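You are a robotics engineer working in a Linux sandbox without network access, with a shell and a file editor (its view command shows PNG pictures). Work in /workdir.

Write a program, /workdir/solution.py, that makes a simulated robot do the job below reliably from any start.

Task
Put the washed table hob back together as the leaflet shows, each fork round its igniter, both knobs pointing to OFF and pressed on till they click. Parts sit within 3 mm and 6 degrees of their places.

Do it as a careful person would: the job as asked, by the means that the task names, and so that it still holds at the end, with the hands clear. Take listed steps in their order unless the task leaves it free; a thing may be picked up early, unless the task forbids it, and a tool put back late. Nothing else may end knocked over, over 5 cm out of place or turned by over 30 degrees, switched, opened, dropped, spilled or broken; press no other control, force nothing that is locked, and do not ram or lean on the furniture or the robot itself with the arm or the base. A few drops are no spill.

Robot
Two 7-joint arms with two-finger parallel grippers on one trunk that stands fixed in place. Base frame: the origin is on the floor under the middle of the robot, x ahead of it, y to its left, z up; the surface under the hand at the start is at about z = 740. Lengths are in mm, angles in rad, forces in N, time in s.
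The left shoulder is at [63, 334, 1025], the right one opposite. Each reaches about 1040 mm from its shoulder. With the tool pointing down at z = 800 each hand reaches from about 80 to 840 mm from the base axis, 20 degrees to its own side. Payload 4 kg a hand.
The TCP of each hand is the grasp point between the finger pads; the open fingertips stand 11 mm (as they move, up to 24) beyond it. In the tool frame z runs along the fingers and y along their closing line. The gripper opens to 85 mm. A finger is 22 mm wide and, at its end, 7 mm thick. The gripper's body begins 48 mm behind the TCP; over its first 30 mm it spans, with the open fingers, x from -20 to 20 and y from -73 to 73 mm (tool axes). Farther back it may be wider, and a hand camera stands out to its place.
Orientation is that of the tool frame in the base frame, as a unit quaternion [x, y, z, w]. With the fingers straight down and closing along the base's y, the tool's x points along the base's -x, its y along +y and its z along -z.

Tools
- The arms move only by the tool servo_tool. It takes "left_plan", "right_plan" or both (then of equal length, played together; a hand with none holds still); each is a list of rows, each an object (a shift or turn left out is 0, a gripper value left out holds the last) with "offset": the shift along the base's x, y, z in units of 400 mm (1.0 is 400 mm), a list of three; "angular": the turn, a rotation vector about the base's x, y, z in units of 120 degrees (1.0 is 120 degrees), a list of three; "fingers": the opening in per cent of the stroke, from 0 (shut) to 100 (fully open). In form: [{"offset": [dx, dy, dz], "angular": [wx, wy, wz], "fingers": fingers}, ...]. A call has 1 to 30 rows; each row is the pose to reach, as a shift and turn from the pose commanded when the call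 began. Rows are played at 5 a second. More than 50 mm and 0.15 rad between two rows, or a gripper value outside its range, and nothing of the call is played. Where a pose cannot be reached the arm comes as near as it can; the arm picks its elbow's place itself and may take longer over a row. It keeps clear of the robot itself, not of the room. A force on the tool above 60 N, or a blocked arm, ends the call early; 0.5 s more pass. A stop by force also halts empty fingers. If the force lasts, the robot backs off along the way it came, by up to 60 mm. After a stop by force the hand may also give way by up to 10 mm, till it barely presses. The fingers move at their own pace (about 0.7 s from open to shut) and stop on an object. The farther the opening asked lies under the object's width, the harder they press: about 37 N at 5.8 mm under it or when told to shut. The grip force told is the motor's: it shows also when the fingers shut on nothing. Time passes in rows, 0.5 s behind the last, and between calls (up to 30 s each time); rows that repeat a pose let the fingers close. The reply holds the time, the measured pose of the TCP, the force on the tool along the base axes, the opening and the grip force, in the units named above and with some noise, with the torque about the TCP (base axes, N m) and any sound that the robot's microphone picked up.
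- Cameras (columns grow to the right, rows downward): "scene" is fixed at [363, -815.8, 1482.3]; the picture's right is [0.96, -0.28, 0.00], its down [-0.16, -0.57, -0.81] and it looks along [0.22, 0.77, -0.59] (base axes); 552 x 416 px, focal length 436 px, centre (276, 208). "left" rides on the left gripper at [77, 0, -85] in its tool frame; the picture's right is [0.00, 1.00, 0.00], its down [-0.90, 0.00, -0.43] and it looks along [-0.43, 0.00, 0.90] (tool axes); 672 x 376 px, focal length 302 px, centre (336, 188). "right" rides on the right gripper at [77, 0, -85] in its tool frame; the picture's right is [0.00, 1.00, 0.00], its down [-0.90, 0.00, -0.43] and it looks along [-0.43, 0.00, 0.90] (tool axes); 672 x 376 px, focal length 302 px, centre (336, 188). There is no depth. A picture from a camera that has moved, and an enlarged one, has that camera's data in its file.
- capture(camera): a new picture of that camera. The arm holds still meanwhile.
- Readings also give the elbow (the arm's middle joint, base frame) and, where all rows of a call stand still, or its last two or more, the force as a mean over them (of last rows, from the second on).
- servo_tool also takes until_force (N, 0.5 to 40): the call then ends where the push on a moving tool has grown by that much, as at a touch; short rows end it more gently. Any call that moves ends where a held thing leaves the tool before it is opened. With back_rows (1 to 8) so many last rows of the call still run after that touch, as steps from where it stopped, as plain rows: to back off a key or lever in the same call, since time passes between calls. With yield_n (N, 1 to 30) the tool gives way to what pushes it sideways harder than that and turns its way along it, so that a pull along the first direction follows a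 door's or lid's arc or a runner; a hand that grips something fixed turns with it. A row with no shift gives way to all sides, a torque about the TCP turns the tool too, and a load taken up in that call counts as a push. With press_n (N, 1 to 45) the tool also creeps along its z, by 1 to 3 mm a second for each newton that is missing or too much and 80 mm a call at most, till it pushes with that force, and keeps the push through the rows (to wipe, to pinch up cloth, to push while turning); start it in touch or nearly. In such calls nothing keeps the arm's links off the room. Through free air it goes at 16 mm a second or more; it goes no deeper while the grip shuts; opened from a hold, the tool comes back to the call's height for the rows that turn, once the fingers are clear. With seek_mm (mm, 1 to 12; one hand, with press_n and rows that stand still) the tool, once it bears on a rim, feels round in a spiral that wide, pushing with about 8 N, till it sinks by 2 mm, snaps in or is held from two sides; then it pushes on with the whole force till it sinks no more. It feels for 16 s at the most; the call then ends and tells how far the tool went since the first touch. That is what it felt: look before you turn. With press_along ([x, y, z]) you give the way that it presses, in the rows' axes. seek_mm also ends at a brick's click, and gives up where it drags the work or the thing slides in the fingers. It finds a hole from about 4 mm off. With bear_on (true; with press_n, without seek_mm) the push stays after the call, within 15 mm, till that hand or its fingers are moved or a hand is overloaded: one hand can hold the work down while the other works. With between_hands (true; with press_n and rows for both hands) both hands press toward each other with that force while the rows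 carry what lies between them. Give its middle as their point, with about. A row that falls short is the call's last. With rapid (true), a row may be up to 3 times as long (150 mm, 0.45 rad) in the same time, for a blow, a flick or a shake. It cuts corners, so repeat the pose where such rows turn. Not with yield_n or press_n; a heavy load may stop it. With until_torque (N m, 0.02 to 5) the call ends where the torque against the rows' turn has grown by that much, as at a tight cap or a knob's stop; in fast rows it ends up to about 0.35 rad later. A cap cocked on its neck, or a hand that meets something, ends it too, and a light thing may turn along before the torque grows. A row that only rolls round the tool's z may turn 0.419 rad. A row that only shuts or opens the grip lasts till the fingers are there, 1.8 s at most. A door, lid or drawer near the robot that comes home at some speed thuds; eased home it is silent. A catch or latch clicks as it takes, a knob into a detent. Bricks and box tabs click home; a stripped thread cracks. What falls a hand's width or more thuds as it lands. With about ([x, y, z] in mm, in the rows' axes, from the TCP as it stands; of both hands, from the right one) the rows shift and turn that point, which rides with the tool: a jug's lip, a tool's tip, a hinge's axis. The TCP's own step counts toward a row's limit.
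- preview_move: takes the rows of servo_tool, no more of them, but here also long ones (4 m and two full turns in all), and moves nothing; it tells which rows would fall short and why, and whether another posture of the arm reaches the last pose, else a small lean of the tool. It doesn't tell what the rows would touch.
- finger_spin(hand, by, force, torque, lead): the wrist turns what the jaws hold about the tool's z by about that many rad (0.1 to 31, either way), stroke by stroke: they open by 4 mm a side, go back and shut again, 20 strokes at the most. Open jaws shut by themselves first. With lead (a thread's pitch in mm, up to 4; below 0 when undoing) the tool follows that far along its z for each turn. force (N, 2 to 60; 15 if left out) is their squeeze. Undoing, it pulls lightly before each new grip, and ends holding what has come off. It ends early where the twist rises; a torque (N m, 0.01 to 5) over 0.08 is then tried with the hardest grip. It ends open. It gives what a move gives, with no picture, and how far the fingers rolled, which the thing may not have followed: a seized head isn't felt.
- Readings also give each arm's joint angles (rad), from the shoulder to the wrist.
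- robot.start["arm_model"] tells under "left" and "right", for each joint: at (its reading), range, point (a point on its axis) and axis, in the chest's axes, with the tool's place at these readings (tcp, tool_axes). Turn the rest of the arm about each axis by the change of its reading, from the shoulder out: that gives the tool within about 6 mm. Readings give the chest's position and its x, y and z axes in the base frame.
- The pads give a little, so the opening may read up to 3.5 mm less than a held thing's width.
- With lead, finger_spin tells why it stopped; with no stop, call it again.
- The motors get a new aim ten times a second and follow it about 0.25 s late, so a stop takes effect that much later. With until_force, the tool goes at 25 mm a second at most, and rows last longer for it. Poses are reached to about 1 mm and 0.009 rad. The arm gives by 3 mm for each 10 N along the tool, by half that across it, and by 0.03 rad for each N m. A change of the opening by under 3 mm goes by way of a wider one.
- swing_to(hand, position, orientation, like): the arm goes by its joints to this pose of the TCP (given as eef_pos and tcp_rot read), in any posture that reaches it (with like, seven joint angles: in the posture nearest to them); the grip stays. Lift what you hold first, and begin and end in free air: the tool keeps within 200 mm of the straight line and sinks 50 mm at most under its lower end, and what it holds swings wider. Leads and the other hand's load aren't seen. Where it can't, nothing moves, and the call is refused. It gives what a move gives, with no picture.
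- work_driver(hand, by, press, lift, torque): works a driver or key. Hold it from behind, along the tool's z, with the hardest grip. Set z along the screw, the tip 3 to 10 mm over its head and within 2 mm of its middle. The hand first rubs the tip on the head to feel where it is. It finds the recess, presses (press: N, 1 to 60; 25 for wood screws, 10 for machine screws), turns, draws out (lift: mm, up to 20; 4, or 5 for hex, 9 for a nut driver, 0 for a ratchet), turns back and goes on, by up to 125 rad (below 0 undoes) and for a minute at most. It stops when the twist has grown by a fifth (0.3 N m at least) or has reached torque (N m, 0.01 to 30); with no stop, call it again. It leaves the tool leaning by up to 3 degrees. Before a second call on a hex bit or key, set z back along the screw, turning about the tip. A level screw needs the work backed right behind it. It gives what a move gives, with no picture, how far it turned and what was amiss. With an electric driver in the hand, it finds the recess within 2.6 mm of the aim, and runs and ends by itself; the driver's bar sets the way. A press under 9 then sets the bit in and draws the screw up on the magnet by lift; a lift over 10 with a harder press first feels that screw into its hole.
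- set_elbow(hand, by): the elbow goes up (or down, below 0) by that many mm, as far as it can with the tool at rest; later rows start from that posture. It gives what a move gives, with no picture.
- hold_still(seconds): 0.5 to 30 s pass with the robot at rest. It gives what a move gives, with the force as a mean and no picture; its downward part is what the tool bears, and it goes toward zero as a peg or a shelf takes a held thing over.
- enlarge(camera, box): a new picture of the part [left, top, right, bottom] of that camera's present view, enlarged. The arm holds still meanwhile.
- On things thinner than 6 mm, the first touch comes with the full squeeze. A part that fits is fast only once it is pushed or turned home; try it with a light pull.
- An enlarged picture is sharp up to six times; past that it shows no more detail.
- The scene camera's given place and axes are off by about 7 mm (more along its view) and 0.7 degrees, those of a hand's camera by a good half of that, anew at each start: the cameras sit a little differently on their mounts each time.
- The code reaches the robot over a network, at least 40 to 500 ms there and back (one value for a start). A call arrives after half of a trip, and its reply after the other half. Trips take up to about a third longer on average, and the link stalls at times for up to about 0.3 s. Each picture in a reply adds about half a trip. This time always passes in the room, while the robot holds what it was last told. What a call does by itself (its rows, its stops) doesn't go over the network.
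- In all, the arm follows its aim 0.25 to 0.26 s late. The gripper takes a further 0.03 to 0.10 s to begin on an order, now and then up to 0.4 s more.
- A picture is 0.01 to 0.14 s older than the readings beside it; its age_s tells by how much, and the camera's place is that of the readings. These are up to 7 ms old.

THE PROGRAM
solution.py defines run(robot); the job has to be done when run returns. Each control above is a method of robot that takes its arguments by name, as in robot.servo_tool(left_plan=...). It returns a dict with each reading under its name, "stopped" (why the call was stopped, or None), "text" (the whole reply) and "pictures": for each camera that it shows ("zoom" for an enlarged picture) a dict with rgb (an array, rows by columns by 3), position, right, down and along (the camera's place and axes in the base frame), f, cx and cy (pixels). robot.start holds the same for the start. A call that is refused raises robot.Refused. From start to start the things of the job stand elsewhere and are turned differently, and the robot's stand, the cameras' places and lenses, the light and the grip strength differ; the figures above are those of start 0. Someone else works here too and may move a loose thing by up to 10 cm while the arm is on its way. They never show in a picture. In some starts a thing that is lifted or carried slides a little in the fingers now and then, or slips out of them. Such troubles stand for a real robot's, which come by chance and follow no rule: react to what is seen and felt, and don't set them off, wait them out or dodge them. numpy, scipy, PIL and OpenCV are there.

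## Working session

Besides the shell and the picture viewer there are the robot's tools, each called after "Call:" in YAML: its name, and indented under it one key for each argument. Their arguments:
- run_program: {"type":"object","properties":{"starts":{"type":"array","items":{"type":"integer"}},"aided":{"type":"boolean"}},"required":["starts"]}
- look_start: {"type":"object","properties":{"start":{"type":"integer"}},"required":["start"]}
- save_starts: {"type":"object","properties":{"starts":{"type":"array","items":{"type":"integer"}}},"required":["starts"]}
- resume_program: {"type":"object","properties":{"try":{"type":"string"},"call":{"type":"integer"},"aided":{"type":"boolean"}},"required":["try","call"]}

Start 0 reads:
clock: 0.0
left_eef_pos: [490.4, 343.5, 1010.2]
left_tcp_rot: [-0.001, 1.0, 0.001, 0.001]
left_force: [0.5, -0.4, 0.2]
left_torque: [-0.02, -0.01, -0.01]
left_grip_width: 85.0
left_gripper_force: 0.1
left_joint angles: [0.623, 0.422, 0.96, 1.609, -0.354, 1.295, -2.751]
left_elbow: [206.3, 236.1, 1406.8]
right_eef_pos: [453.8, -71.7, 1058.4]
right_tcp_rot: [0.001, 1.0, 0.0, 0.001]
right_force: [0.4, -0.4, 0.2]
right_torque: [0.02, 0.01, -0.02]
right_grip_width: 85.4
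right_gripper_force: 0.0
right_joint angles: [0.342, 0.417, -0.374, 1.319, 0.152, 1.431, 2.433]
right_elbow: [219.9, -280.5, 1409.2]
chest position: [-0.0, -0.0, 1024.7]
chest axes: [[1.0, 0.0004, 0.0], [-0.0004, 1.0, 0.0], [0.0, 0.0, 1.0]]
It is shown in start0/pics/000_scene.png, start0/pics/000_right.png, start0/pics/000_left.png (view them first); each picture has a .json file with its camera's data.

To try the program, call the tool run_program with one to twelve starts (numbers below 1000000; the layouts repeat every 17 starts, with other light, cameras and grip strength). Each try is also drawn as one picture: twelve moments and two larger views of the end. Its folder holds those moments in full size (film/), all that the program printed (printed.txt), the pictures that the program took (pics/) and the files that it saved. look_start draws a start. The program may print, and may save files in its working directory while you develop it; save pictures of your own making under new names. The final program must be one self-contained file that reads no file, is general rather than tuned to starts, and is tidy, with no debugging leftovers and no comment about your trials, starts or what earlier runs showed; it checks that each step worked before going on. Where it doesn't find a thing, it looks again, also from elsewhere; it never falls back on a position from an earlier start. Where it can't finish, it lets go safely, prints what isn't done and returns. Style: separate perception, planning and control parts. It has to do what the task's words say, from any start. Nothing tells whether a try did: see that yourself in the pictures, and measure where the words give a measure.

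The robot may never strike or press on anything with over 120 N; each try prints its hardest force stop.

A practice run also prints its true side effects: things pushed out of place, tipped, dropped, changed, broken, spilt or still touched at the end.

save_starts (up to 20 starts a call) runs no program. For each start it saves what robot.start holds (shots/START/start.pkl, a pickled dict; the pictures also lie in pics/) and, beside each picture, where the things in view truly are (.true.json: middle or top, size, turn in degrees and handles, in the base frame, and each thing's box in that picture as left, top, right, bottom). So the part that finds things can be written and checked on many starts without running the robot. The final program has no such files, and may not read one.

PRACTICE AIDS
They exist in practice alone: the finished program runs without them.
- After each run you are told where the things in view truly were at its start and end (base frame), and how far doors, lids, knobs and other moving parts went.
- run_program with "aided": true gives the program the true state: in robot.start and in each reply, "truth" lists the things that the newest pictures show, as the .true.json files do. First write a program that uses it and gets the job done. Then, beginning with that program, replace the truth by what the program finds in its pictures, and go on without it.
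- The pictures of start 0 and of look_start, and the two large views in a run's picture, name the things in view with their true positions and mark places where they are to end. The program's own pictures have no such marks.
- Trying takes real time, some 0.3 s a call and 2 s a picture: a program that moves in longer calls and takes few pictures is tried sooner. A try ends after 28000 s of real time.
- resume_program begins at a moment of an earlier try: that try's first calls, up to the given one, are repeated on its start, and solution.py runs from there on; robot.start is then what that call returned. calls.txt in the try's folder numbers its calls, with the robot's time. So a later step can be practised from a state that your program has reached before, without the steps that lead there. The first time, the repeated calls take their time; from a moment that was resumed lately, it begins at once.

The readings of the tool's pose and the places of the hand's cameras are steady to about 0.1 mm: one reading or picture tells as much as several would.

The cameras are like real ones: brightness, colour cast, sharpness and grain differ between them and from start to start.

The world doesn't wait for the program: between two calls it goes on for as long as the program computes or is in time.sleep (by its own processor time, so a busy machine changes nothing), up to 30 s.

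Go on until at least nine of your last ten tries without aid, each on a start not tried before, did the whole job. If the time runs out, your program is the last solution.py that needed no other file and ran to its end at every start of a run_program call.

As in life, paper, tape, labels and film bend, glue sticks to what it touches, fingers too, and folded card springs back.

```bash
cd /workdir; ls -laR . | head -50; cat start0/pics/*.json
```

```text
.:
total 16
drwxr-xr-x  4 agent agent 4096 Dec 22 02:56 .
drwxr-xr-x 22 root  root  4096 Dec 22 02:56 ..
drwxr-xr-x  2 agent agent 4096 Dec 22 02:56 pics
drwxr-xr-x  3 agent agent 4096 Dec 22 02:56 start0

./pics:
total 8
drwxr-xr-x 2 agent agent 4096 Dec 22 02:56 .
drwxr-xr-x 4 agent agent 4096 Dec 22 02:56 ..

./start0:
total 12
drwxr-xr-x 3 agent agent 4096 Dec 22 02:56 .
drwxr-xr-x 4 agent agent 4096 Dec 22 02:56 ..
drwxr-xr-x 2 agent agent 4096 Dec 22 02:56 pics

./start0/pics:
total 948
drwxr-xr-x 2 agent agent   4096 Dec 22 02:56 .
drwxr-xr-x 3 agent agent   4096 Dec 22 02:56 ..
-rw-r--r-- 1 agent agent    193 Jan  1  1970 000_left.json
-rw-r--r-- 1 agent agent 326277 Jan  1  1970 000_left.png
-rw-r--r-- 1 agent agent    191 Jan  1  1970 000_right.json
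-rw-r--r-- 1 agent agent 315366 Jan  1  1970 000_right.png
-rw-r--r-- 1 agent agent    197 Jan  1  1970 000_scene.json
-rw-r--r-- 1 agent agent 305166 Jan  1  1970 000_scene.png
{"position": [412.5, 343.7, 1094.6], "right": [-0.0015, 1.0, 0.0006], "down": [0.9021, 0.0012, 0.4314], "along": [0.4314, 0.0012, -0.9021], "f": 301.9, "cx": 336.0, "cy": 188.0, "age_s": 0.027}{"position": [377.2, -71.9, 1144.4], "right": [0.0007, 1.0, -0.0013], "down": [0.9018, -0.0, 0.4323], "along": [0.4323, -0.0014, -0.9018], "f": 301.9, "cx": 336.0, "cy": 188.0, "age_s": 0.04}{"position": [363.0, -815.8, 1482.3], "right": [0.9604, -0.2786, 0.0], "down": [-0.1647, -0.5677, -0.8066], "along": [0.2247, 0.7746, -0.5911], "f": 435.6, "cx": 276.0, "cy": 208.0, "age_s": 0.049}
```

View /workdir/start0/pics/000_scene.png

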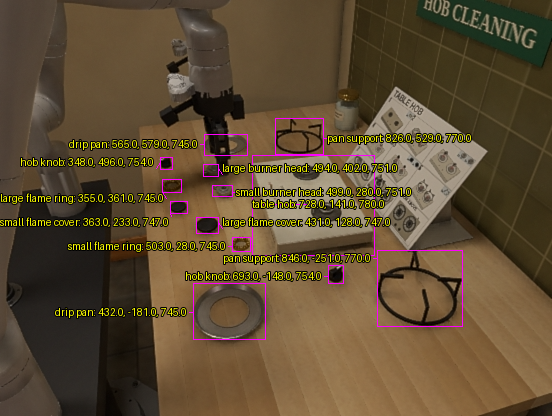

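View /workdir/start0/pics/000_right.png

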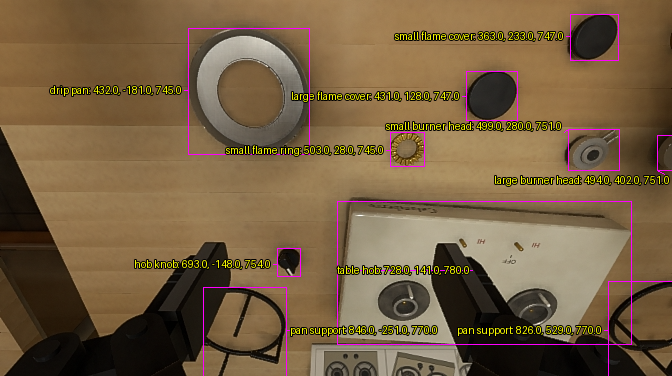

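View /workdir/start0/pics/000_left.png

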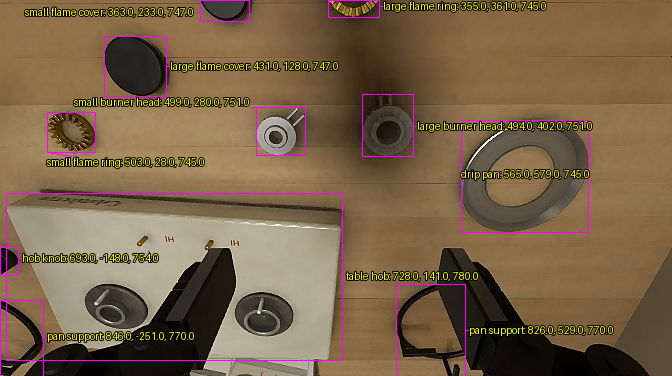

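Call:
save_starts:
  starts: [0,1,2,3,4,5,6,7,8,9,10,11,12,13,14,15,16]

```text
shots/0: start.pkl, pics/000_scene.true.json, pics/000_right.true.json, pics/000_left.true.json
shots/1: start.pkl, pics/000_scene.true.json, pics/000_right.true.json, pics/000_left.true.json
shots/2: start.pkl, pics/000_scene.true.json, pics/000_right.true.json, pics/000_left.true.json
shots/3: start.pkl, pics/000_scene.true.json, pics/000_right.true.json, pics/000_left.true.json
shots/4: start.pkl, pics/000_scene.true.json, pics/000_right.true.json, pics/000_left.true.json
shots/5: start.pkl, pics/000_scene.true.json, pics/000_right.true.json, pics/000_left.true.json
shots/6: start.pkl, pics/000_scene.true.json, pics/000_right.true.json, pics/000_left.true.json
shots/7: start.pkl, pics/000_scene.true.json, pics/000_right.true.json, pics/000_left.true.json
shots/8: start.pkl, pics/000_scene.true.json, pics/000_right.true.json, pics/000_left.true.json
shots/9: start.pkl, pics/000_scene.true.json, pics/000_right.true.json, pics/000_left.true.json
shots/10: start.pkl, pics/000_scene.true.json, pics/000_right.true.json, pics/000_left.true.json
shots/11: start.pkl, pics/000_scene.true.json, pics/000_right.true.json, pics/000_left.true.json
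shots/12: start.pkl, pics/000_scene.true.json, pics/000_right.true.json, pics/000_left.true.json
shots/13: start.pkl, pics/000_scene.true.json, pics/000_right.true.json, pics/000_left.true.json
shots/14: start.pkl, pics/000_scene.true.json, pics/000_right.true.json, pics/000_left.true.json
shots/15: start.pkl, pics/000_scene.true.json, pics/000_right.true.json, pics/000_left.true.json
shots/16: start.pkl, pics/000_scene.true.json, pics/000_right.true.json, pics/000_left.true.json
```

```bash
cd /workdir; nproc; free -g; python3 -c "import cv2, scipy, numpy, sys; print(cv2.__version__, scipy.__version__, numpy.__version__, sys.version)"; pip list 2>/dev/null
```

```text
2
               total        used        free      shared  buff/cache   available
Mem:               3           0           3           0           0           3
Swap:              0           0           0
4.12.0 1.16.1 2.3.5 3.13.15 (main, Aug  5 2026, 12:25:43) [GCC 15.3.0]
```

```bash
cd /workdir; ls -R shots/0; cat shots/0/pics/000_scene.true.json; echo; python3 -c "
import pickle
d=pickle.load(open('shots/0/start.pkl','rb'))
for k,v in d.items():
    if k=='pictures':
        for c,p in v.items(): print(c,{a:(b if a!='rgb' else b.shape) for a,b in p.items()})
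    else: print(k,':',v)
"
```

```text
shots/0:
pics
start.pkl

shots/0/pics:
000_left.json
000_left.png
000_left.true.json
000_right.json
000_right.png
000_right.true.json
000_scene.json
000_scene.png
000_scene.true.json
{"time_s": 0.0, "things": [{"name": "table hob", "centre": [728.0, 141.0, 780.0], "size": [400.0, 270.0, 80.0], "yaw": -94.0, "tilt": 0, "foot_top_z": [740.0, 820.0], "box": [252, 155, 374, 255]}, {"name": "drip pan", "centre": [565.0, 579.0, 745.0], "size": [155.0, 155.0, 10.0], "yaw": -157.0, "tilt": 0, "foot_top_z": [740.0, 750.0], "box": [204, 134, 247, 155]}, {"name": "large burner head", "centre": [494.0, 402.0, 751.0], "size": [58.0, 69.0, 23.0], "yaw": -83.0, "tilt": 0, "foot_top_z": [740.0, 763.0], "box": [203, 164, 218, 176]}, {"name": "large flame ring", "centre": [355.0, 361.0, 745.0], "size": [58.0, 58.0, 11.0], "yaw": -172.0, "tilt": 0, "foot_top_z": [740.0, 751.0], "box": [162, 179, 181, 192]}, {"name": "large flame cover", "centre": [431.0, 128.0, 747.0], "size": [60.0, 60.0, 14.0], "yaw": -37.0, "tilt": 0, "foot_top_z": [740.0, 754.0], "box": [196, 217, 218, 233]}, {"name": "pan support", "centre": [826.0, 529.0, 770.0], "size": [174.0, 174.0, 60.0], "yaw": 48.0, "tilt": 0, "foot_top_z": [740.0, 800.0], "box": [275, 118, 323, 154]}, {"name": "drip pan", "centre": [432.0, -181.0, 745.0], "size": [155.0, 155.0, 10.0], "yaw": -132.0, "tilt": 0, "foot_top_z": [740.0, 750.0], "box": [193, 283, 265, 339]}, {"name": "small burner head", "centre": [499.0, 280.0, 751.0], "size": [46.0, 63.0, 23.0], "yaw": -137.0, "tilt": 0, "foot_top_z": [740.0, 763.0], "box": [212, 185, 232, 196]}, {"name": "small flame ring", "centre": [503.0, 28.0, 745.0], "size": [46.0, 46.0, 11.0], "yaw": -157.0, "tilt": 0, "foot_top_z": [740.0, 751.0], "box": [232, 237, 250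, 251]}, {"name": "small flame cover", "centre": [363.0, 233.0, 747.0], "size": [48.0, 48.0, 14.0], "yaw": -115.0, "tilt": 0, "foot_top_z": [740.0, 754.0], "box": [170, 201, 187, 213]}, {"name": "pan support", "centre": [846.0, -251.0, 770.0], "size": [174.0, 174.0, 60.0], "yaw": 23.0, "tilt": 0, "foot_top_z": [740.0, 800.0], "box": [377, 250, 462, 326]}, {"name": "hob knob", "centre": [348.0, 496.0, 754.0], "size": [36.0, 36.0, 28.0], "yaw": 102.0, "tilt": 0, "foot_top_z": [740.0, 768.0], "box": [160, 157, 172, 169]}, {"name": "hob knob", "centre": [693.0, -148.0, 754.0], "size": [36.0, 36.0, 28.0], "yaw": -65.0, "tilt": 0, "foot_top_z": [740.0, 768.0], "box": [328, 265, 343, 283]}]}
stopped : None
text : clock: 0.0
left_eef_pos: [490.4, 343.5, 1010.2]
left_tcp_rot: [-0.001, 1.0, 0.001, 0.001]
left_force: [0.5, -0.4, 0.2]
left_torque: [-0.02, -0.01, -0.01]
left_grip_width: 85.0
left_gripper_force: 0.1
left_joint angles: [0.623, 0.422, 0.96, 1.609, -0.354, 1.295, -2.751]
left_elbow: [206.3, 236.1, 1406.8]
right_eef_pos: [453.8, -71.7, 1058.4]
right_tcp_rot: [0.001, 1.0, 0.0, 0.001]
right_force: [0.4, -0.4, 0.2]
right_torque: [0.02, 0.01, -0.02]
right_grip_width: 85.4
right_gripper_force: 0.0
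right_joint angles: [0.342, 0.417, -0.374, 1.319, 0.152, 1.431, 2.433]
right_elbow: [219.9, -280.5, 1409.2]
chest position: [-0.0, -0.0, 1024.7]
chest axes: [[1.0, 0.0004, 0.0], [-0.0004, 1.0, 0.0], [0.0, 0.0, 1.0]]
clock : 0.0
left_eef_pos : [490.4, 343.5, 1010.2]
left_tcp_rot : [-0.001, 1.0, 0.001, 0.001]
left_force : [0.5, -0.4, 0.2]
left_torque : [-0.02, -0.01, -0.01]
left_grip_width : 85.0
left_gripper_force : 0.1
left_joint angles : [0.623, 0.422, 0.96, 1.609, -0.354, 1.295, -2.751]
left_elbow : [206.3, 236.1, 1406.8]
right_eef_pos : [453.8, -71.7, 1058.4]
right_tcp_rot : [0.001, 1.0, 0.0, 0.001]
right_force : [0.4, -0.4, 0.2]
right_torque : [0.02, 0.01, -0.02]
right_grip_width : 85.4
right_gripper_force : 0.0
right_joint angles : [0.342, 0.417, -0.374, 1.319, 0.152, 1.431, 2.433]
right_elbow : [219.9, -280.5, 1409.2]
chest position : [-0.0, -0.0, 1024.7]
chest axes : [[1.0, 0.0004, 0.0], [-0.0004, 1.0, 0.0], [0.0, 0.0, 1.0]]
scene {'position': array([ 363. , -815.8, 1482.3]), 'right': array([ 0.9604, -0.2786,  0.    ]), 'down': array([-0.1647, -0.5677, -0.8066]), 'along': array([ 0.2247,  0.7746, -0.5911]), 'f': 435.6, 'cx': 276.0, 'cy': 208.0, 'age_s': 0.049, 'rgb': (416, 552, 3)}
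right {'position': array([ 377.2,  -71.9, 1144.4]), 'right': array([ 7.0e-04,  1.0e+00, -1.3e-03]), 'down': array([ 0.9018, -0.    ,  0.4323]), 'along': array([ 0.4323, -0.0014, -0.9018]), 'f': 301.9, 'cx': 336.0, 'cy': 188.0, 'age_s': 0.04, 'rgb': (376, 672, 3)}
left {'position': array([ 412.5,  343.7, 1094.6]), 'right': array([-1.5e-03,  1.0e+00,  6.0e-04]), 'down': array([0.9021, 0.0012, 0.4314]), 'along': array([ 0.4314,  0.0012, -0.9021]), 'f': 301.9, 'cx': 336.0, 'cy': 188.0, 'age_s': 0.027, 'rgb': (376, 672, 3)}
arm_model : {'left': {'at': [0.62308, 0.4215, 0.95923, 1.60902, -0.35517, 1.29573, -2.74994], 'range': [[-3.05433, 3.05433], [-2.19911, 2.19911], [-3.05433, 3.05433], [0.03491, 2.53073], [-3.05433, 3.05433], [-2.04204, 2.04204], [-3.05433, 3.05433]], 'point': [[60.0, 330.0, -128.4], [63.1, 334.4, 0.0], [136.8, 289.3, 192.0], [208.4, 233.3, 381.8], [395.6, 304.3, 323.5], [489.9, 343.1, 294.9], [490.3, 343.1, 127.4]], 'axis': [[0.0, 0.0, -1.0], [0.5835, 0.8121, 0.0], [0.3323, -0.2388, 0.9125], [-0.2717, 0.9022, 0.335], [0.8898, 0.3681, -0.2696], [-0.3822, 0.9241, 0.0002], [0.0017, 0.001, -1.0]], 'slides': [False, False, False, False, False, False, False], 'tcp': [490.5, 343.3, -14.6], 'tool_axes': [[-1.0, -0.0006, -0.0017], [-0.0006, 1.0, 0.001], [0.0017, 0.001, -1.0]]}, 'right': {'at': [0.34243, 0.41713, -0.37263, 1.31895, 0.15167, 1.43134, 2.43334], 'range': [[-3.05433, 3.05433], [-2.19911, 2.19911], [-3.05433, 3.05433], [0.03491, 2.53073], [-3.05433, 3.05433], [-2.04204, 2.04204], [-3.05433, 3.05433]], 'point': [[60.0, -330.0, -128.4], [61.8, -335.1, 0.0], [144.2, -312.4, 192.3], [220.6, -279.0, 385.6], [373.6, -140.1, 357.9], [453.3, -71.8, 343.3], [453.6, -71.8, 175.8]], 'axis': [[0.0, 0.0, 1.0], [-0.3357, 0.942, 0.0], [-0.3817, -0.136, -0.9142], [-0.6262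, 0.7656, 0.1475], [-0.7535, -0.6429, 0.1376], [-0.6493, 0.7606, -0.0021], [-0.0024, 0.0008, 1.0]], 'slides': [False, False, False, False, False, False, False], 'tcp': [453.9, -71.9, 33.8], 'tool_axes': [[-1.0, 0.0017, -0.0024], [0.0017, 1.0, -0.0008], [0.0024, -0.0008, -1.0]]}}
```

```bash
cd /workdir; mkdir -p v; python3 -c "
import cv2, numpy as np
ims=[cv2.imread(f'shots/{i}/pics/000_scene.png') for i in range(17)]
print([i.shape for i in ims])
for k in range(3):
    s=ims[k*6:k*6+6]
    while len(s)<6: s.append(np.zeros_like(ims[0]))
    cv2.imwrite(f'v/scenes{k}.png',np.vstack([np.hstack(s[:3]),np.hstack(s[3:])]))
"
python3 -c "
import json,pickle
for i in range(17):
    d=pickle.load(open(f'shots/{i}/start.pkl','rb'))
    print('start',i,d['left_eef_pos'],d['right_eef_pos'],d['left_tcp_rot'],d['right_tcp_rot'],d['chest position'],d['pictures']['scene']['position'],d['pictures']['left']['f'],d['pictures']['right']['f'])
    for t in json.load(open(f'shots/{i}/pics/000_scene.true.json'))['things']:
        print('   ',t['name'],t['centre'],t['size'],t['yaw'],t['tilt'])
" | head -150
```

```text
[(416, 552, 3), (416, 552, 3), (416, 552, 3), (416, 552, 3), (416, 552, 3), (416, 552, 3), (416, 552, 3), (416, 552, 3), (416, 552, 3), (416, 552, 3), (416, 552, 3), (416, 552, 3), (416, 552, 3), (416, 552, 3), (416, 552, 3), (416, 552, 3), (416, 552, 3)]
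start 0 [490.4, 343.5, 1010.2] [453.8, -71.7, 1058.4] [-0.001, 1.0, 0.001, 0.001] [0.001, 1.0, 0.0, 0.001] [-0.0, -0.0, 1024.7] [ 363.  -815.8 1482.3] 301.9 301.9
    table hob [728.0, 141.0, 780.0] [400.0, 270.0, 80.0] -94.0 0
    drip pan [565.0, 579.0, 745.0] [155.0, 155.0, 10.0] -157.0 0
    large burner head [494.0, 402.0, 751.0] [58.0, 69.0, 23.0] -83.0 0
    large flame ring [355.0, 361.0, 745.0] [58.0, 58.0, 11.0] -172.0 0
    large flame cover [431.0, 128.0, 747.0] [60.0, 60.0, 14.0] -37.0 0
    pan support [826.0, 529.0, 770.0] [174.0, 174.0, 60.0] 48.0 0
    drip pan [432.0, -181.0, 745.0] [155.0, 155.0, 10.0] -132.0 0
    small burner head [499.0, 280.0, 751.0] [46.0, 63.0, 23.0] -137.0 0
    small flame ring [503.0, 28.0, 745.0] [46.0, 46.0, 11.0] -157.0 0
    small flame cover [363.0, 233.0, 747.0] [48.0, 48.0, 14.0] -115.0 0
    pan support [846.0, -251.0, 770.0] [174.0, 174.0, 60.0] 23.0 0
    hob knob [348.0, 496.0, 754.0] [36.0, 36.0, 28.0] 102.0 0
    hob knob [693.0, -148.0, 754.0] [36.0, 36.0, 28.0] -65.0 0
start 1 [506.1, 197.8, 1001.5] [515.2, -172.7, 1016.6] [0.0, 1.0, 0.0, 0.0] [0.0, 1.0, 0.0, 0.0] [0.1, -0.0, 1024.7] [ 329.5 -725.6 1690.5] 301.9 301.9
    table hob [718.0, 31.0, 780.0] [400.0, 270.0, 80.0] 82.0 0
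    drip pan [520.0, 468.0, 745.0] [155.0, 155.0, 10.0] -14.0 0
    large burner head [392.0, 264.0, 751.0] [58.0, 69.0, 23.0] 153.0 0
    large flame ring [571.0, 320.0, 745.0] [58.0, 58.0, 11.0] -117.0 0
    large flame cover [397.0, 166.0, 747.0] [60.0, 60.0, 14.0] -98.0 0
    pan support [755.0, 436.0, 770.0] [174.0, 174.0, 60.0] -48.0 0
    drip pan [473.0, -303.0, 745.0] [155.0, 155.0, 10.0] -109.0 0
    small burner head [479.0, -145.0, 751.0] [46.0, 63.0, 23.0] 25.0 0
    small flame ring [373.0, -6.0, 745.0] [46.0, 46.0, 11.0] -74.0 0
    small flame cover [434.0, 80.0, 747.0] [48.0, 48.0, 14.0] 42.0 0
    pan support [805.0, -372.0, 770.0] [174.0, 174.0, 60.0] 116.0 0
    hob knob [513.0, 171.0, 754.0] [36.0, 36.0, 28.0] 106.0 0
    hob knob [462.0, -2.0, 754.0] [36.0, 36.0, 28.0] 172.0 0
start 2 [425.6, 174.4, 1105.4] [429.8, -163.7, 1100.0] [0.0, 1.0, 0.0, 0.0] [0.0, 1.0, 0.0, 0.0] [-0.1, 0.3, 1024.8] [ 340.   703.9 1753.2] 301.9 301.9
    table hob [707.0, 103.0, 780.0] [400.0, 270.0, 80.0] -95.0 0
    drip pan [484.0, 552.0, 745.0] [155.0, 155.0, 10.0] -16.0 0
    large burner head [399.0, 273.0, 751.0] [58.0, 69.0, 23.0] 113.0 0
    large flame ring [356.0, 122.0, 745.0] [58.0, 58.0, 11.0] 89.0 0
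    large flame cover [475.0, 136.0, 747.0] [60.0, 60.0, 14.0] 81.0 0
    pan support [787.0, 485.0, 770.0] [174.0, 174.0, 60.0] 70.0 0
    drip pan [490.0, -344.0, 745.0] [155.0, 155.0, 10.0] -137.0 0
    small burner head [483.0, 8.0, 751.0] [46.0, 63.0, 23.0] -83.0 0
    small flame ring [552.0, -168.0, 745.0] [46.0, 46.0, 11.0] -50.0 0
    small flame cover [381.0, -142.0, 747.0] [48.0, 48.0, 14.0] -86.0 0
    pan support [728.0, -296.0, 770.0] [174.0, 174.0, 60.0] 89.0 0
    hob knob [557.0, 362.0, 754.0] [36.0, 36.0, 28.0] 64.0 0
    hob knob [342.0, 45.0, 754.0] [36.0, 36.0, 28.0] 41.0 0
start 3 [459.7, 289.3, 1021.2] [521.1, -153.1, 1005.3] [-0.001, 1.0, 0.0, 0.0] [-0.001, 1.0, 0.002, 0.0] [0.1, 0.0, 1024.9] [ 257.  -125.1 1937.1] 301.9 301.9
    table hob [702.0, 163.0, 780.0] [400.0, 270.0, 80.0] -88.0 0
    drip pan [497.0, 605.0, 745.0] [155.0, 155.0, 10.0] 104.0 0
    large burner head [420.0, 450.0, 751.0] [58.0, 69.0, 23.0] 118.0 0
    large flame ring [347.0, 246.0, 745.0] [58.0, 58.0, 11.0] 158.0 0
    large flame cover [443.0, 103.0, 747.0] [60.0, 60.0, 14.0] 110.0 0
    pan support [776.0, 566.0, 770.0] [174.0, 174.0, 60.0] -22.0 0
    drip pan [496.0, -313.0, 745.0] [155.0, 155.0, 10.0] 102.0 0
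    small burner head [391.0, -44.0, 751.0] [46.0, 63.0, 23.0] 62.0 0
    small flame ring [513.0, 9.0, 745.0] [46.0, 46.0, 11.0] 62.0 0
    small flame cover [489.0, 303.0, 747.0] [48.0, 48.0, 14.0] 101.0 0
    pan support [858.0, -200.0, 770.0] [174.0, 174.0, 60.0] -172.0 0
    hob knob [605.0, 408.0, 754.0] [36.0, 36.0, 28.0] 85.0 0
    hob knob [484.0, -96.0, 754.0] [36.0, 36.0, 28.0] -135.0 0
start 4 [502.7, 206.2, 1036.9] [434.0, -152.2, 1064.2] [-0.001, 1.0, 0.0, 0.0] [0.0, 1.0, 0.0, 0.0] [-0.1, 0.0, 1024.7] [ -110.3 -1016.2  1621.4] 301.9 301.9
    table hob [708.0, 69.0, 780.0] [400.0, 270.0, 80.0] -90.0 0
    drip pan [490.0, 479.0, 745.0] [155.0, 155.0, 10.0] -40.0 0
    large burner head [485.0, 163.0, 751.0] [58.0, 69.0, 23.0] 113.0 0
    large flame ring [355.0, 75.0, 745.0] [58.0, 58.0, 11.0] -82.0 0
    large flame cover [492.0, 42.0, 747.0] [60.0, 60.0, 14.0] -65.0 0
    pan support [757.0, 534.0, 770.0] [174.0, 174.0, 60.0] 80.0 0
    drip pan [442.0, -299.0, 745.0] [155.0, 155.0, 10.0] -9.0 0
    small burner head [429.0, -141.0, 751.0] [46.0, 63.0, 23.0] 75.0 0
    small flame ring [378.0, -6.0, 745.0] [46.0, 46.0, 11.0] -7.0 0
    small flame cover [507.0, 292.0, 747.0] [48.0, 48.0, 14.0] -48.0 0
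    pan support [760.0, -292.0, 770.0] [174.0, 174.0, 60.0] 116.0 0
    hob knob [703.0, 334.0, 754.0] [36.0, 36.0, 28.0] -120.0 0
    hob knob [592.0, -184.0, 754.0] [36.0, 36.0, 28.0] -146.0 0
start 5 [473.8, 266.0, 1033.2] [426.3, -172.4, 1107.6] [0.0, 1.0, 0.0, 0.0] [0.0, 1.0, 0.0, 0.0] [0.0, -0.2, 1024.8] [-411.9 -691.  2315.6] 301.9 301.9
    table hob [663.0, 118.0, 780.0] [400.0, 270.0, 80.0] -87.0 0
    drip pan [479.0, 490.0, 745.0] [155.0, 155.0, 10.0] -180.0 0
    large burner head [361.0, 277.0, 751.0] [58.0, 69.0, 23.0] -81.0 0
    large flame ring [452.0, 290.0, 745.0] [58.0, 58.0, 11.0] -75.0 0
    large flame cover [428.0, 151.0, 747.0] [60.0, 60.0, 14.0] -119.0 0
    pan support [699.0, 534.0, 770.0] [174.0, 174.0, 60.0] -42.0 0
    drip pan [405.0, -320.0, 745.0] [155.0, 155.0, 10.0] 51.0 0
    small burner head [428.0, 18.0, 751.0] [46.0, 63.0, 23.0] -37.0 0
    small flame ring [732.0, -159.0, 745.0] [46.0, 46.0, 11.0] -52.0 0
    small flame cover [450.0, -141.0, 747.0] [48.0, 48.0, 14.0] -76.0 0
    pan support [763.0, -323.0, 770.0] [174.0, 174.0, 60.0] -83.0 0
    hob knob [330.0, 200.0, 754.0] [36.0, 36.0, 28.0] 6.0 0
    hob knob [341.0, 96.0, 754.0] [36.0, 36.0, 28.0] -111.0 0
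start 6 [490.1, 234.3, 1068.6] [503.5, -205.3, 1034.4] [-0.001, 1.0, 0.0, 0.0] [0.0, 1.0, 0.0, 0.001] [-0.1, -0.0, 1024.8] [ 106.1   33.4 1942.5] 301.9 301.9
    table hob [634.0, 94.0, 780.0] [400.0, 270.0, 80.0] -94.0 0
    drip pan [518.0, 514.0, 745.0] [155.0, 155.0, 10.0] -91.0 0
    large burner head [353.0, 367.0, 751.0] [58.0, 69.0, 23.0] -125.0 0
    large flame ring [388.0, 200.0, 745.0] [58.0, 58.0, 11.0] -59.0 0
    large flame cover [287.0, 83.0, 747.0] [60.0, 60.0, 14.0] -169.0 0
    pan support [702.0, 434.0, 770.0] [174.0, 174.0, 60.0] 90.0 0
    drip pan [380.0, -194.0, 745.0] [155.0, 155.0, 10.0] 92.0 0
    small burner head [439.0, 4.0, 751.0] [46.0, 63.0, 23.0] 169.0 0
    small flame ring [389.0, 115.0, 745.0] [46.0, 46.0, 11.0] -1.0 0
    small flame cover [346.0, -44.0, 747.0] [48.0, 48.0, 14.0] -88.0 0
    pan support [833.0, -260.0, 770.0] [174.0, 174.0, 60.0] -77.0 0
    hob knob [439.0, 355.0, 754.0] [36.0, 36.0, 28.0] 81.0 0
    hob knob [593.0, -212.0, 754.0] [36.0, 36.0, 28.0] -5.0 0
start 7 [468.4, 275.8, 1024.0] [532.9, -106.3, 1016.2] [-0.001, 1.0, 0.0, 0.001] [0.0, 1.0, 0.0, 0.0] [-0.0, -0.1, 1024.8] [  48.6  250.2 2320.9] 301.9 301.9
    table hob [693.0, 199.0, 780.0] [400.0, 270.0, 80.0] -91.0 0
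    drip pan [467.0, 638.0, 745.0] [155.0, 155.0, 10.0] 117.0 0
    large burner head [473.0, 417.0, 751.0] [58.0, 69.0, 23.0] -88.0 0
    large flame ring [445.0, 211.0, 745.0] [58.0, 58.0, 11.0] -71.0 0
    large flame cover [479.0, 324.0, 747.0] [60.0, 60.0, 14.0] -133.0 0
    pan support [719.0, 634.0, 770.0] [174.0, 174.0, 60.0] 108.0 0
    drip pan [444.0, -139.0, 745.0] [155.0, 155.0, 10.0] -76.0 0
    small burner head [407.0, 84.0, 751.0] [46.0, 63.0, 23.0] -134.0 0
    small flame ring [498.0, 86.0, 745.0] [46.0, 46.0, 11.0] -38.0 0
    small flame cover [388.0, 357.0, 747.0] [48.0, 48.0, 14.0] -117.0 0
    pan support [844.0, -194.0, 770.0] [174.0, 174.0, 60.0] 48.0 0
    hob knob [613.0, 483.0, 754.0] [36.0, 36.0, 28.0] 2.0 0
    hob knob [634.0, -74.0, 754.0] [36.0, 36.0, 28.0] -90.0 0
start 8 [503.7, 373.5, 1092.7] [534.6, -95.8, 1005.0] [0.0, 1.0, 0.0, 0.001] [0.0, 1.0, -0.001, 0.001] [-0.1, -0.1, 1024.9] [ 317.2 -716.6 1434.6] 301.9 301.9
    table hob [731.0, 221.0, 780.0] [400.0, 270.0, 80.0] -83.0 0
    drip pan [449.0, 652.0, 745.0] [155.0, 155.0, 10.0] -110.0 0
    large burner head [385.0, 443.0, 751.0] [58.0, 69.0, 23.0] 80.0 0
    large flame ring [516.0, 251.0, 745.0] [58.0, 58.0, 11.0] 0.0 0
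    large flame cover [405.0, 311.0, 747.0] [60.0, 60.0, 14.0] 42.0 0
    pan support [755.0, 624.0, 770.0] [174.0, 174.0, 60.0] -112.0 0
    drip pan [438.0, -258.0, 745.0] [155.0, 155.0, 10.0] -48.0 0
    small burner head [356.0, 45.0, 751.0] [46.0, 63.0, 23.0] -30.0 0
    small flame ring [509.0, 74.0, 745.0] [46.0, 46.0, 11.0] 18.0 0
    small flame cover [516.0, -69.0, 747.0] [48.0, 48.0, 14.0] 49.0 0
    pan support [698.0, -174.0, 770.0] [174.0, 174.0, 60.0] 160.0 0
    hob knob [499.0, 370.0, 754.0] [36.0, 36.0, 28.0] -48.0 0
    hob knob [372.0, 215.0, 754.0] [36.0, 36.0, 28.0] 162.0 0
start 9 [469.4, 273.7, 1050.1] [509.2, -190.2, 1027.1] [0.0, 1.0, 0.0, 0.0] [0.0, 1.0, 0.0, 0.0] [0.1, 0.1, 1024.9] [ 300.6 -660.5 1482.8] 301.9 301.9
    table hob [713.0, 133.0, 780.0] [400.0, 270.0, 80.0] -89.0 0
    drip pan [509.0, 616.0, 745.0] [155.0, 155.0, 10.0] 52.0 0
    large burner head [595.0, 410.0, 751.0] [58.0, 69.0, 23.0] -179.0 0
    large flame ring [494.0, 276.0, 745.0] [58.0, 58.0, 11.0] 80.0 0
    large flame cover [385.0, 381.0, 747.0] [60.0, 60.0, 14.0] -68.0 0
    pan support [805.0, 561.0, 770.0] [174.0, 174.0, 60.0] -110.0 0
    drip pan [560.0, -248.0, 745.0] [155.0, 155.0, 10.0] -172.0 0
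    small burner head [417.0, -113.0, 751.0] [46.0, 63.0, 23.0] -69.0 0
    small flame ring [417.0, 187.0, 745.0] [46.0, 46.0, 11.0] -7.0 0
    small flame cover [453.0, 90.0, 747.0] [48.0, 48.0, 14.0] -105.0 0
    pan support [821.0, -192.0, 770.0] [174.0, 174.0, 60.0] -178.0 0
    hob knob [537.0, 141.0, 754.0] [36.0, 36.0, 28.0] -168.0 0
    hob knob [532.0, 34.0, 754.0] [36.0, 36.0, 28.0] -74.0 0
start 10 [491.0, 233.1, 1003.3] [431.0, -160.3, 1086.6] [-0.001, 1.0, 0.0, 0.0] [0.0, 1.0, 0.0, 0.0] [-0.2, 0.1, 1024.7] [-281.7 -736.5 2341.1] 301.9 301.9
    table hob [648.0, 173.0, 780.0] [400.0, 270.0, 80.0] -94.0 0
    drip pan [398.0, 614.0, 745.0] [155.0, 155.0, 10.0] 178.0 0
    large burner head [317.0, 347.0, 751.0] [58.0, 69.0, 23.0] -37.0 0
    large flame ring [326.0, 81.0, 745.0] [58.0, 58.0, 11.0] 91.0 0
    large flame cover [350.0, 191.0, 747.0] [60.0, 60.0, 14.0] 130.0 0
    pan support [592.0, 612.0, 770.0] [174.0, 174.0, 60.0] 180.0 0
    drip pan [417.0, -247.0, 745.0] [155.0, 155.0, 10.0] 13.0 0
    small burner head [531.0, -96.0, 751.0] [46.0, 63.0, 23.0] 51.0 0
    small flame ring [424.0, 62.0, 745.0] [46.0, 46.0, 11.0] 94.0 0Exception ignored on flushing sys.stdout:
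BrokenPipeError: [Errno 32] Broken pipe
```

View /workdir/v/scenes0.png

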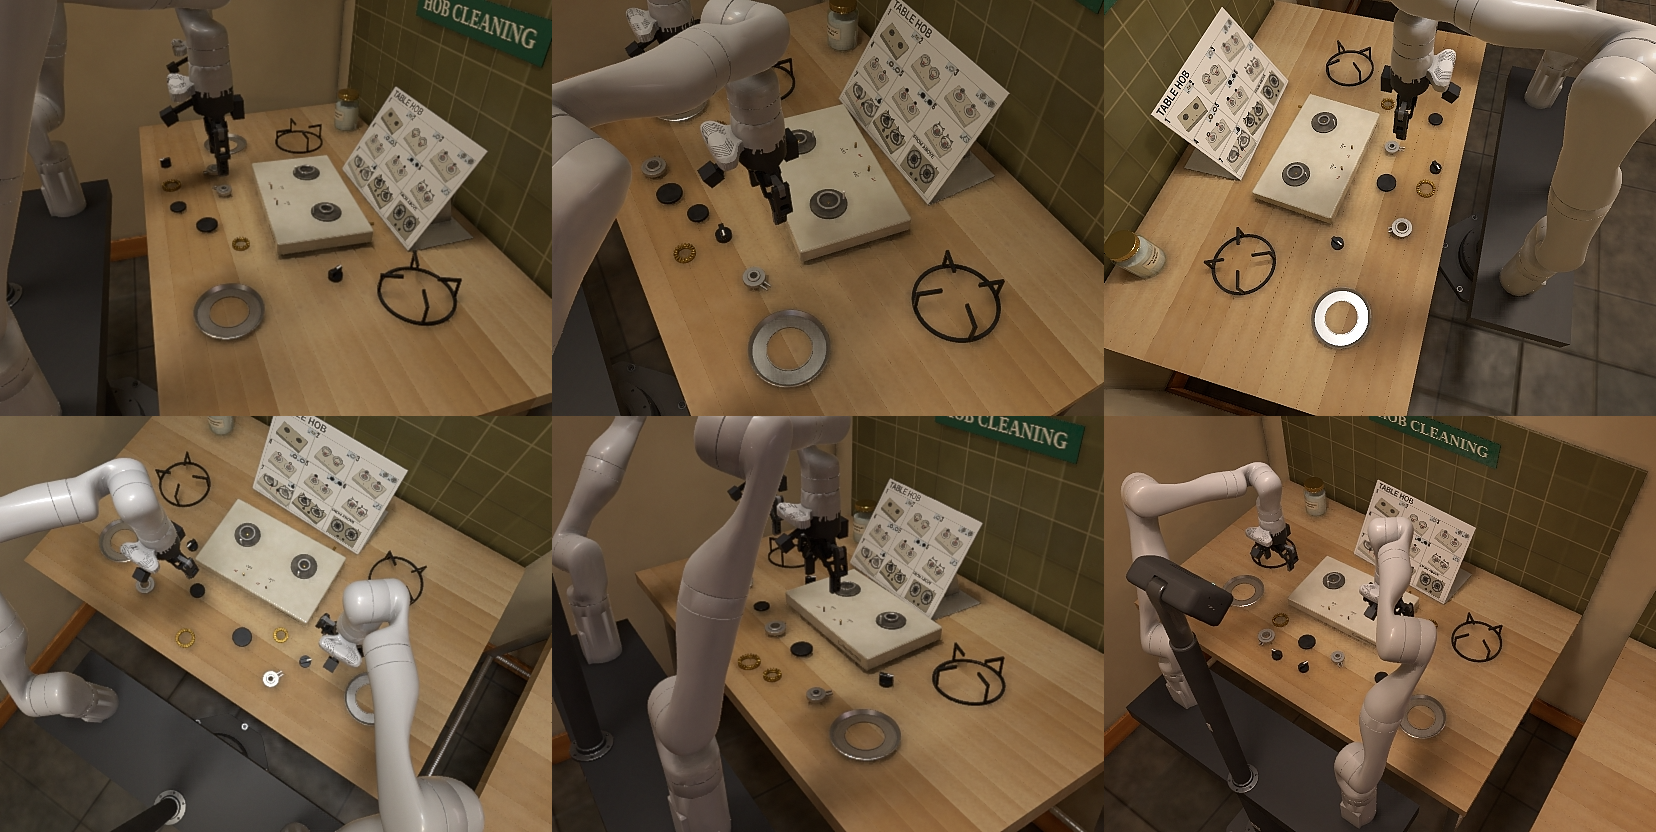

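View /workdir/v/scenes1.png

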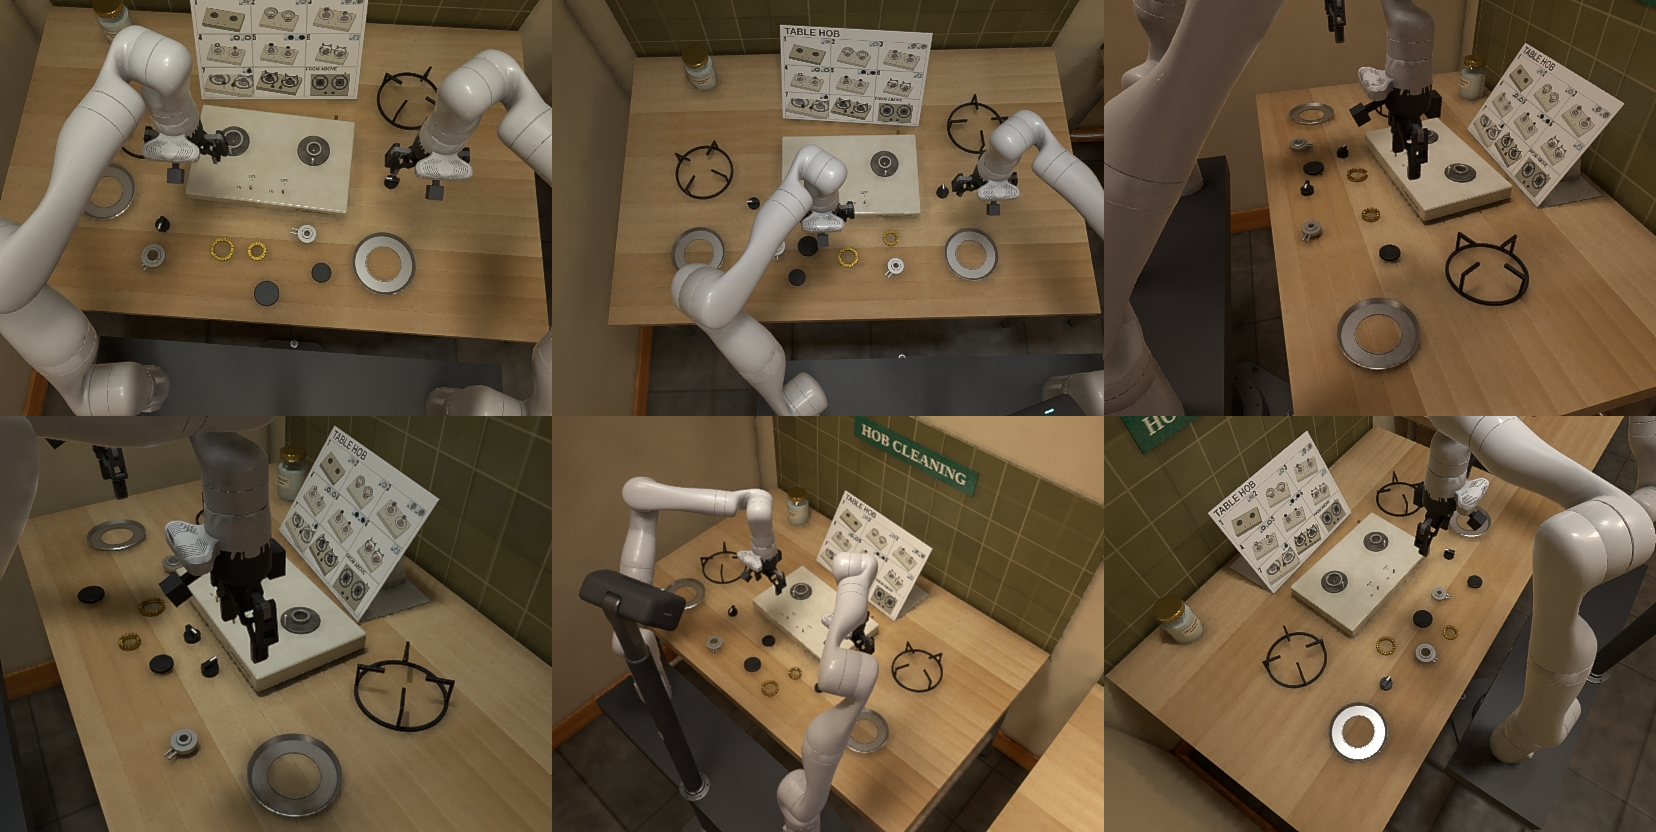

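```bash
cd /workdir; python3 -c "
import json,pickle,collections,numpy as np
R=collections.defaultdict(list)
for i in range(17):
    d=pickle.load(open(f'shots/{i}/start.pkl','rb'))
    T={}
    for c in ['scene','left','right']:
      for t in json.load(open(f'shots/{i}/pics/000_{c}.true.json'))['things']:
        T[(t['name'],tuple(t['centre']))]=t
    h=[t for t in T.values() if t['name']=='table hob'][0]
    print(i,len(T),h['centre'],h['yaw'],h['size'],d['pictures']['left']['f'],d['pictures']['scene']['f'], set(t['tilt'] for t in T.values()))
    for t in T.values(): R[t['name']].append(t['centre']+t['size'])
for k,v in R.items(): print(k,len(v),np.min(v,0),np.max(v,0))
"
```

```text
0 13 [728.0, 141.0, 780.0] -94.0 [400.0, 270.0, 80.0] 301.9 435.6 {0}
1 13 [718.0, 31.0, 780.0] 82.0 [400.0, 270.0, 80.0] 301.9 545.2 {0}
2 13 [707.0, 103.0, 780.0] -95.0 [400.0, 270.0, 80.0] 301.9 382.3 {0}
3 13 [702.0, 163.0, 780.0] -88.0 [400.0, 270.0, 80.0] 301.9 401.7 {0}
4 13 [708.0, 69.0, 780.0] -90.0 [400.0, 270.0, 80.0] 301.9 571.5 {0}
5 13 [663.0, 118.0, 780.0] -87.0 [400.0, 270.0, 80.0] 301.9 571.5 {0}
6 13 [634.0, 94.0, 780.0] -94.0 [400.0, 270.0, 80.0] 301.9 503.2 {0}
7 13 [693.0, 199.0, 780.0] -91.0 [400.0, 270.0, 80.0] 301.9 571.5 {0}
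8 13 [731.0, 221.0, 780.0] -83.0 [400.0, 270.0, 80.0] 301.9 431.2 {0}
9 13 [713.0, 133.0, 780.0] -89.0 [400.0, 270.0, 80.0] 301.9 527.3 {0}
10 13 [648.0, 173.0, 780.0] -94.0 [400.0, 270.0, 80.0] 301.9 571.5 {0}
11 13 [686.0, 91.0, 780.0] -95.0 [400.0, 270.0, 80.0] 301.9 388.8 {0}
12 13 [713.0, 65.0, 780.0] -84.0 [400.0, 270.0, 80.0] 301.9 571.5 {0}
13 13 [718.0, 49.0, 780.0] -84.0 [400.0, 270.0, 80.0] 301.9 366.7 {0}
14 13 [658.0, 77.0, 780.0] 93.0 [400.0, 270.0, 80.0] 301.9 382.7 {0}
15 13 [696.0, 108.0, 780.0] -86.0 [400.0, 270.0, 80.0] 301.9 500.0 {0}
16 13 [687.0, 267.0, 780.0] -88.0 [400.0, 270.0, 80.0] 301.9 492.5 {0}
table hob 17 [634.  31. 780. 400. 270.  80.] [731. 267. 780. 400. 270.  80.]
drip pan 34 [ 380. -404.  745.  155.  155.   10.] [565. 669. 745. 155. 155.  10.]
large burner head 17 [317. 163. 751.  58.  69.  23.] [595. 472. 751.  58.  69.  23.]
large flame ring 17 [ 326. -120.  745.   58.   58.   11.] [571. 361. 745.  58.  58.  11.]
large flame cover 17 [287.  42. 747.  60.  60.  14.] [503. 381. 747.  60.  60.  14.]
pan support 34 [ 592. -372.  770.  174.  174.   60.] [878. 715. 770. 174. 174.  60.]
small burner head 17 [ 356. -273.  751.   46.   63.   23.] [545. 280. 751.  46.  63.  23.]
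small flame ring 17 [ 332. -168.  745.   46.   46.   11.] [732. 311. 745.  46.  46.  11.]
small flame cover 17 [ 311. -142.  747.   48.   48.   14.] [516. 357. 747.  48.  48.  14.]
hob knob 34 [ 291. -212.  754.   36.   36.   28.] [825. 531. 754.  36.  36.  28.]
```

Call:
look_start:
  start: 1

```text
clock: 0.0
left_eef_pos: [506.1, 197.8, 1001.5]
left_tcp_rot: [0.0, 1.0, 0.0, 0.0]
left_force: [0.0, -0.2, 1.6]
left_torque: [-0.04, 0.0, 0.01]
left_grip_width: 85.3
left_gripper_force: 0.1
left_joint angles: [-0.19, 0.52, -0.764, 1.466, 0.365, 1.302, 2.536]
left_elbow: [260.5, 376.8, 1394.9]
right_eef_pos: [515.2, -172.7, 1016.6]
right_tcp_rot: [0.0, 1.0, 0.0, 0.0]
right_force: [0.4, 0.4, -0.6]
right_torque: [-0.02, 0.03, -0.01]
right_grip_width: 85.2
right_gripper_force: 0.0
right_joint angles: [-0.143, 0.559, -0.81, 1.372, 0.401, 1.377, 2.477]
right_elbow: [276.2, -369.4, 1386.3]
chest position: [0.1, -0.0, 1024.7]
chest axes: [[1.0, 0.0, 0.0], [0.0, 1.0, 0.0], [0.0, 0.0, 1.0]]
pictures: runs/002_start1/pics/000_scene.png, runs/002_start1/pics/000_right.png, runs/002_start1/pics/000_left.png
```

View /workdir/runs/002_start1/pics/000_right.png

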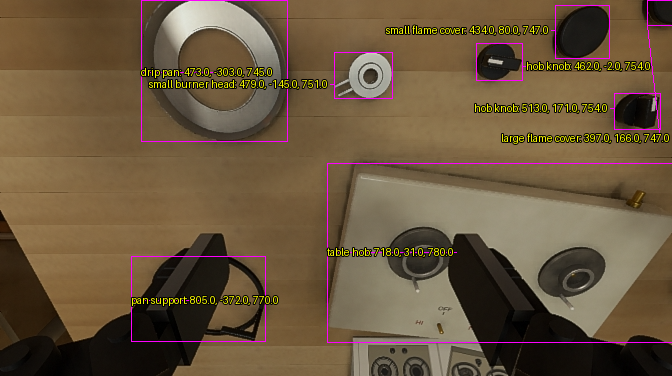

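```bash
cd /workdir; cat > solution.py <<'EOF'
import numpy as np, pickle
from scipy.spatial.transform import Rotation as Rot

def run(robot):
    print(robot.start.keys())
    print(robot.start.get('truth'))
    st = robot.start
    hob = [t for t in st['truth'] if t['name']=='table hob'][0] if isinstance(st['truth'],list) else None
    print(hob)
    R0 = Rot.from_quat([0,1,0,0])
    def swing(hand,p,R):
        try:
            r = robot.swing_to(hand=hand, position=list(map(float,p)), orientation=list(map(float,R.as_quat())))
            print(r['text'])
            return r
        except robot.Refused as e:
            print('refused',e)
    hx,hy,_ = hob['centre']
    r = swing('left',[450,560,1100],R0)
    # camera looks ahead and down at the leaflet
    R = Rot.from_euler('y',-25,degrees=True)*R0
    r = swing('right',[hx-40,hy,1060],R)
    r = robot.capture(camera='right')
    print(r.keys()); print(r['text'])
    r = robot.enlarge(camera='right',box=[168,0,504,188])
    print(r['text'])
    print({k:v for k,v in r['pictures']['zoom'].items() if k!='rgb'}, r['pictures']['zoom']['rgb'].shape)
    r = robot.enlarge(camera='right',box=[168,94,504,282])
EOF
```

```text
(no output)
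```

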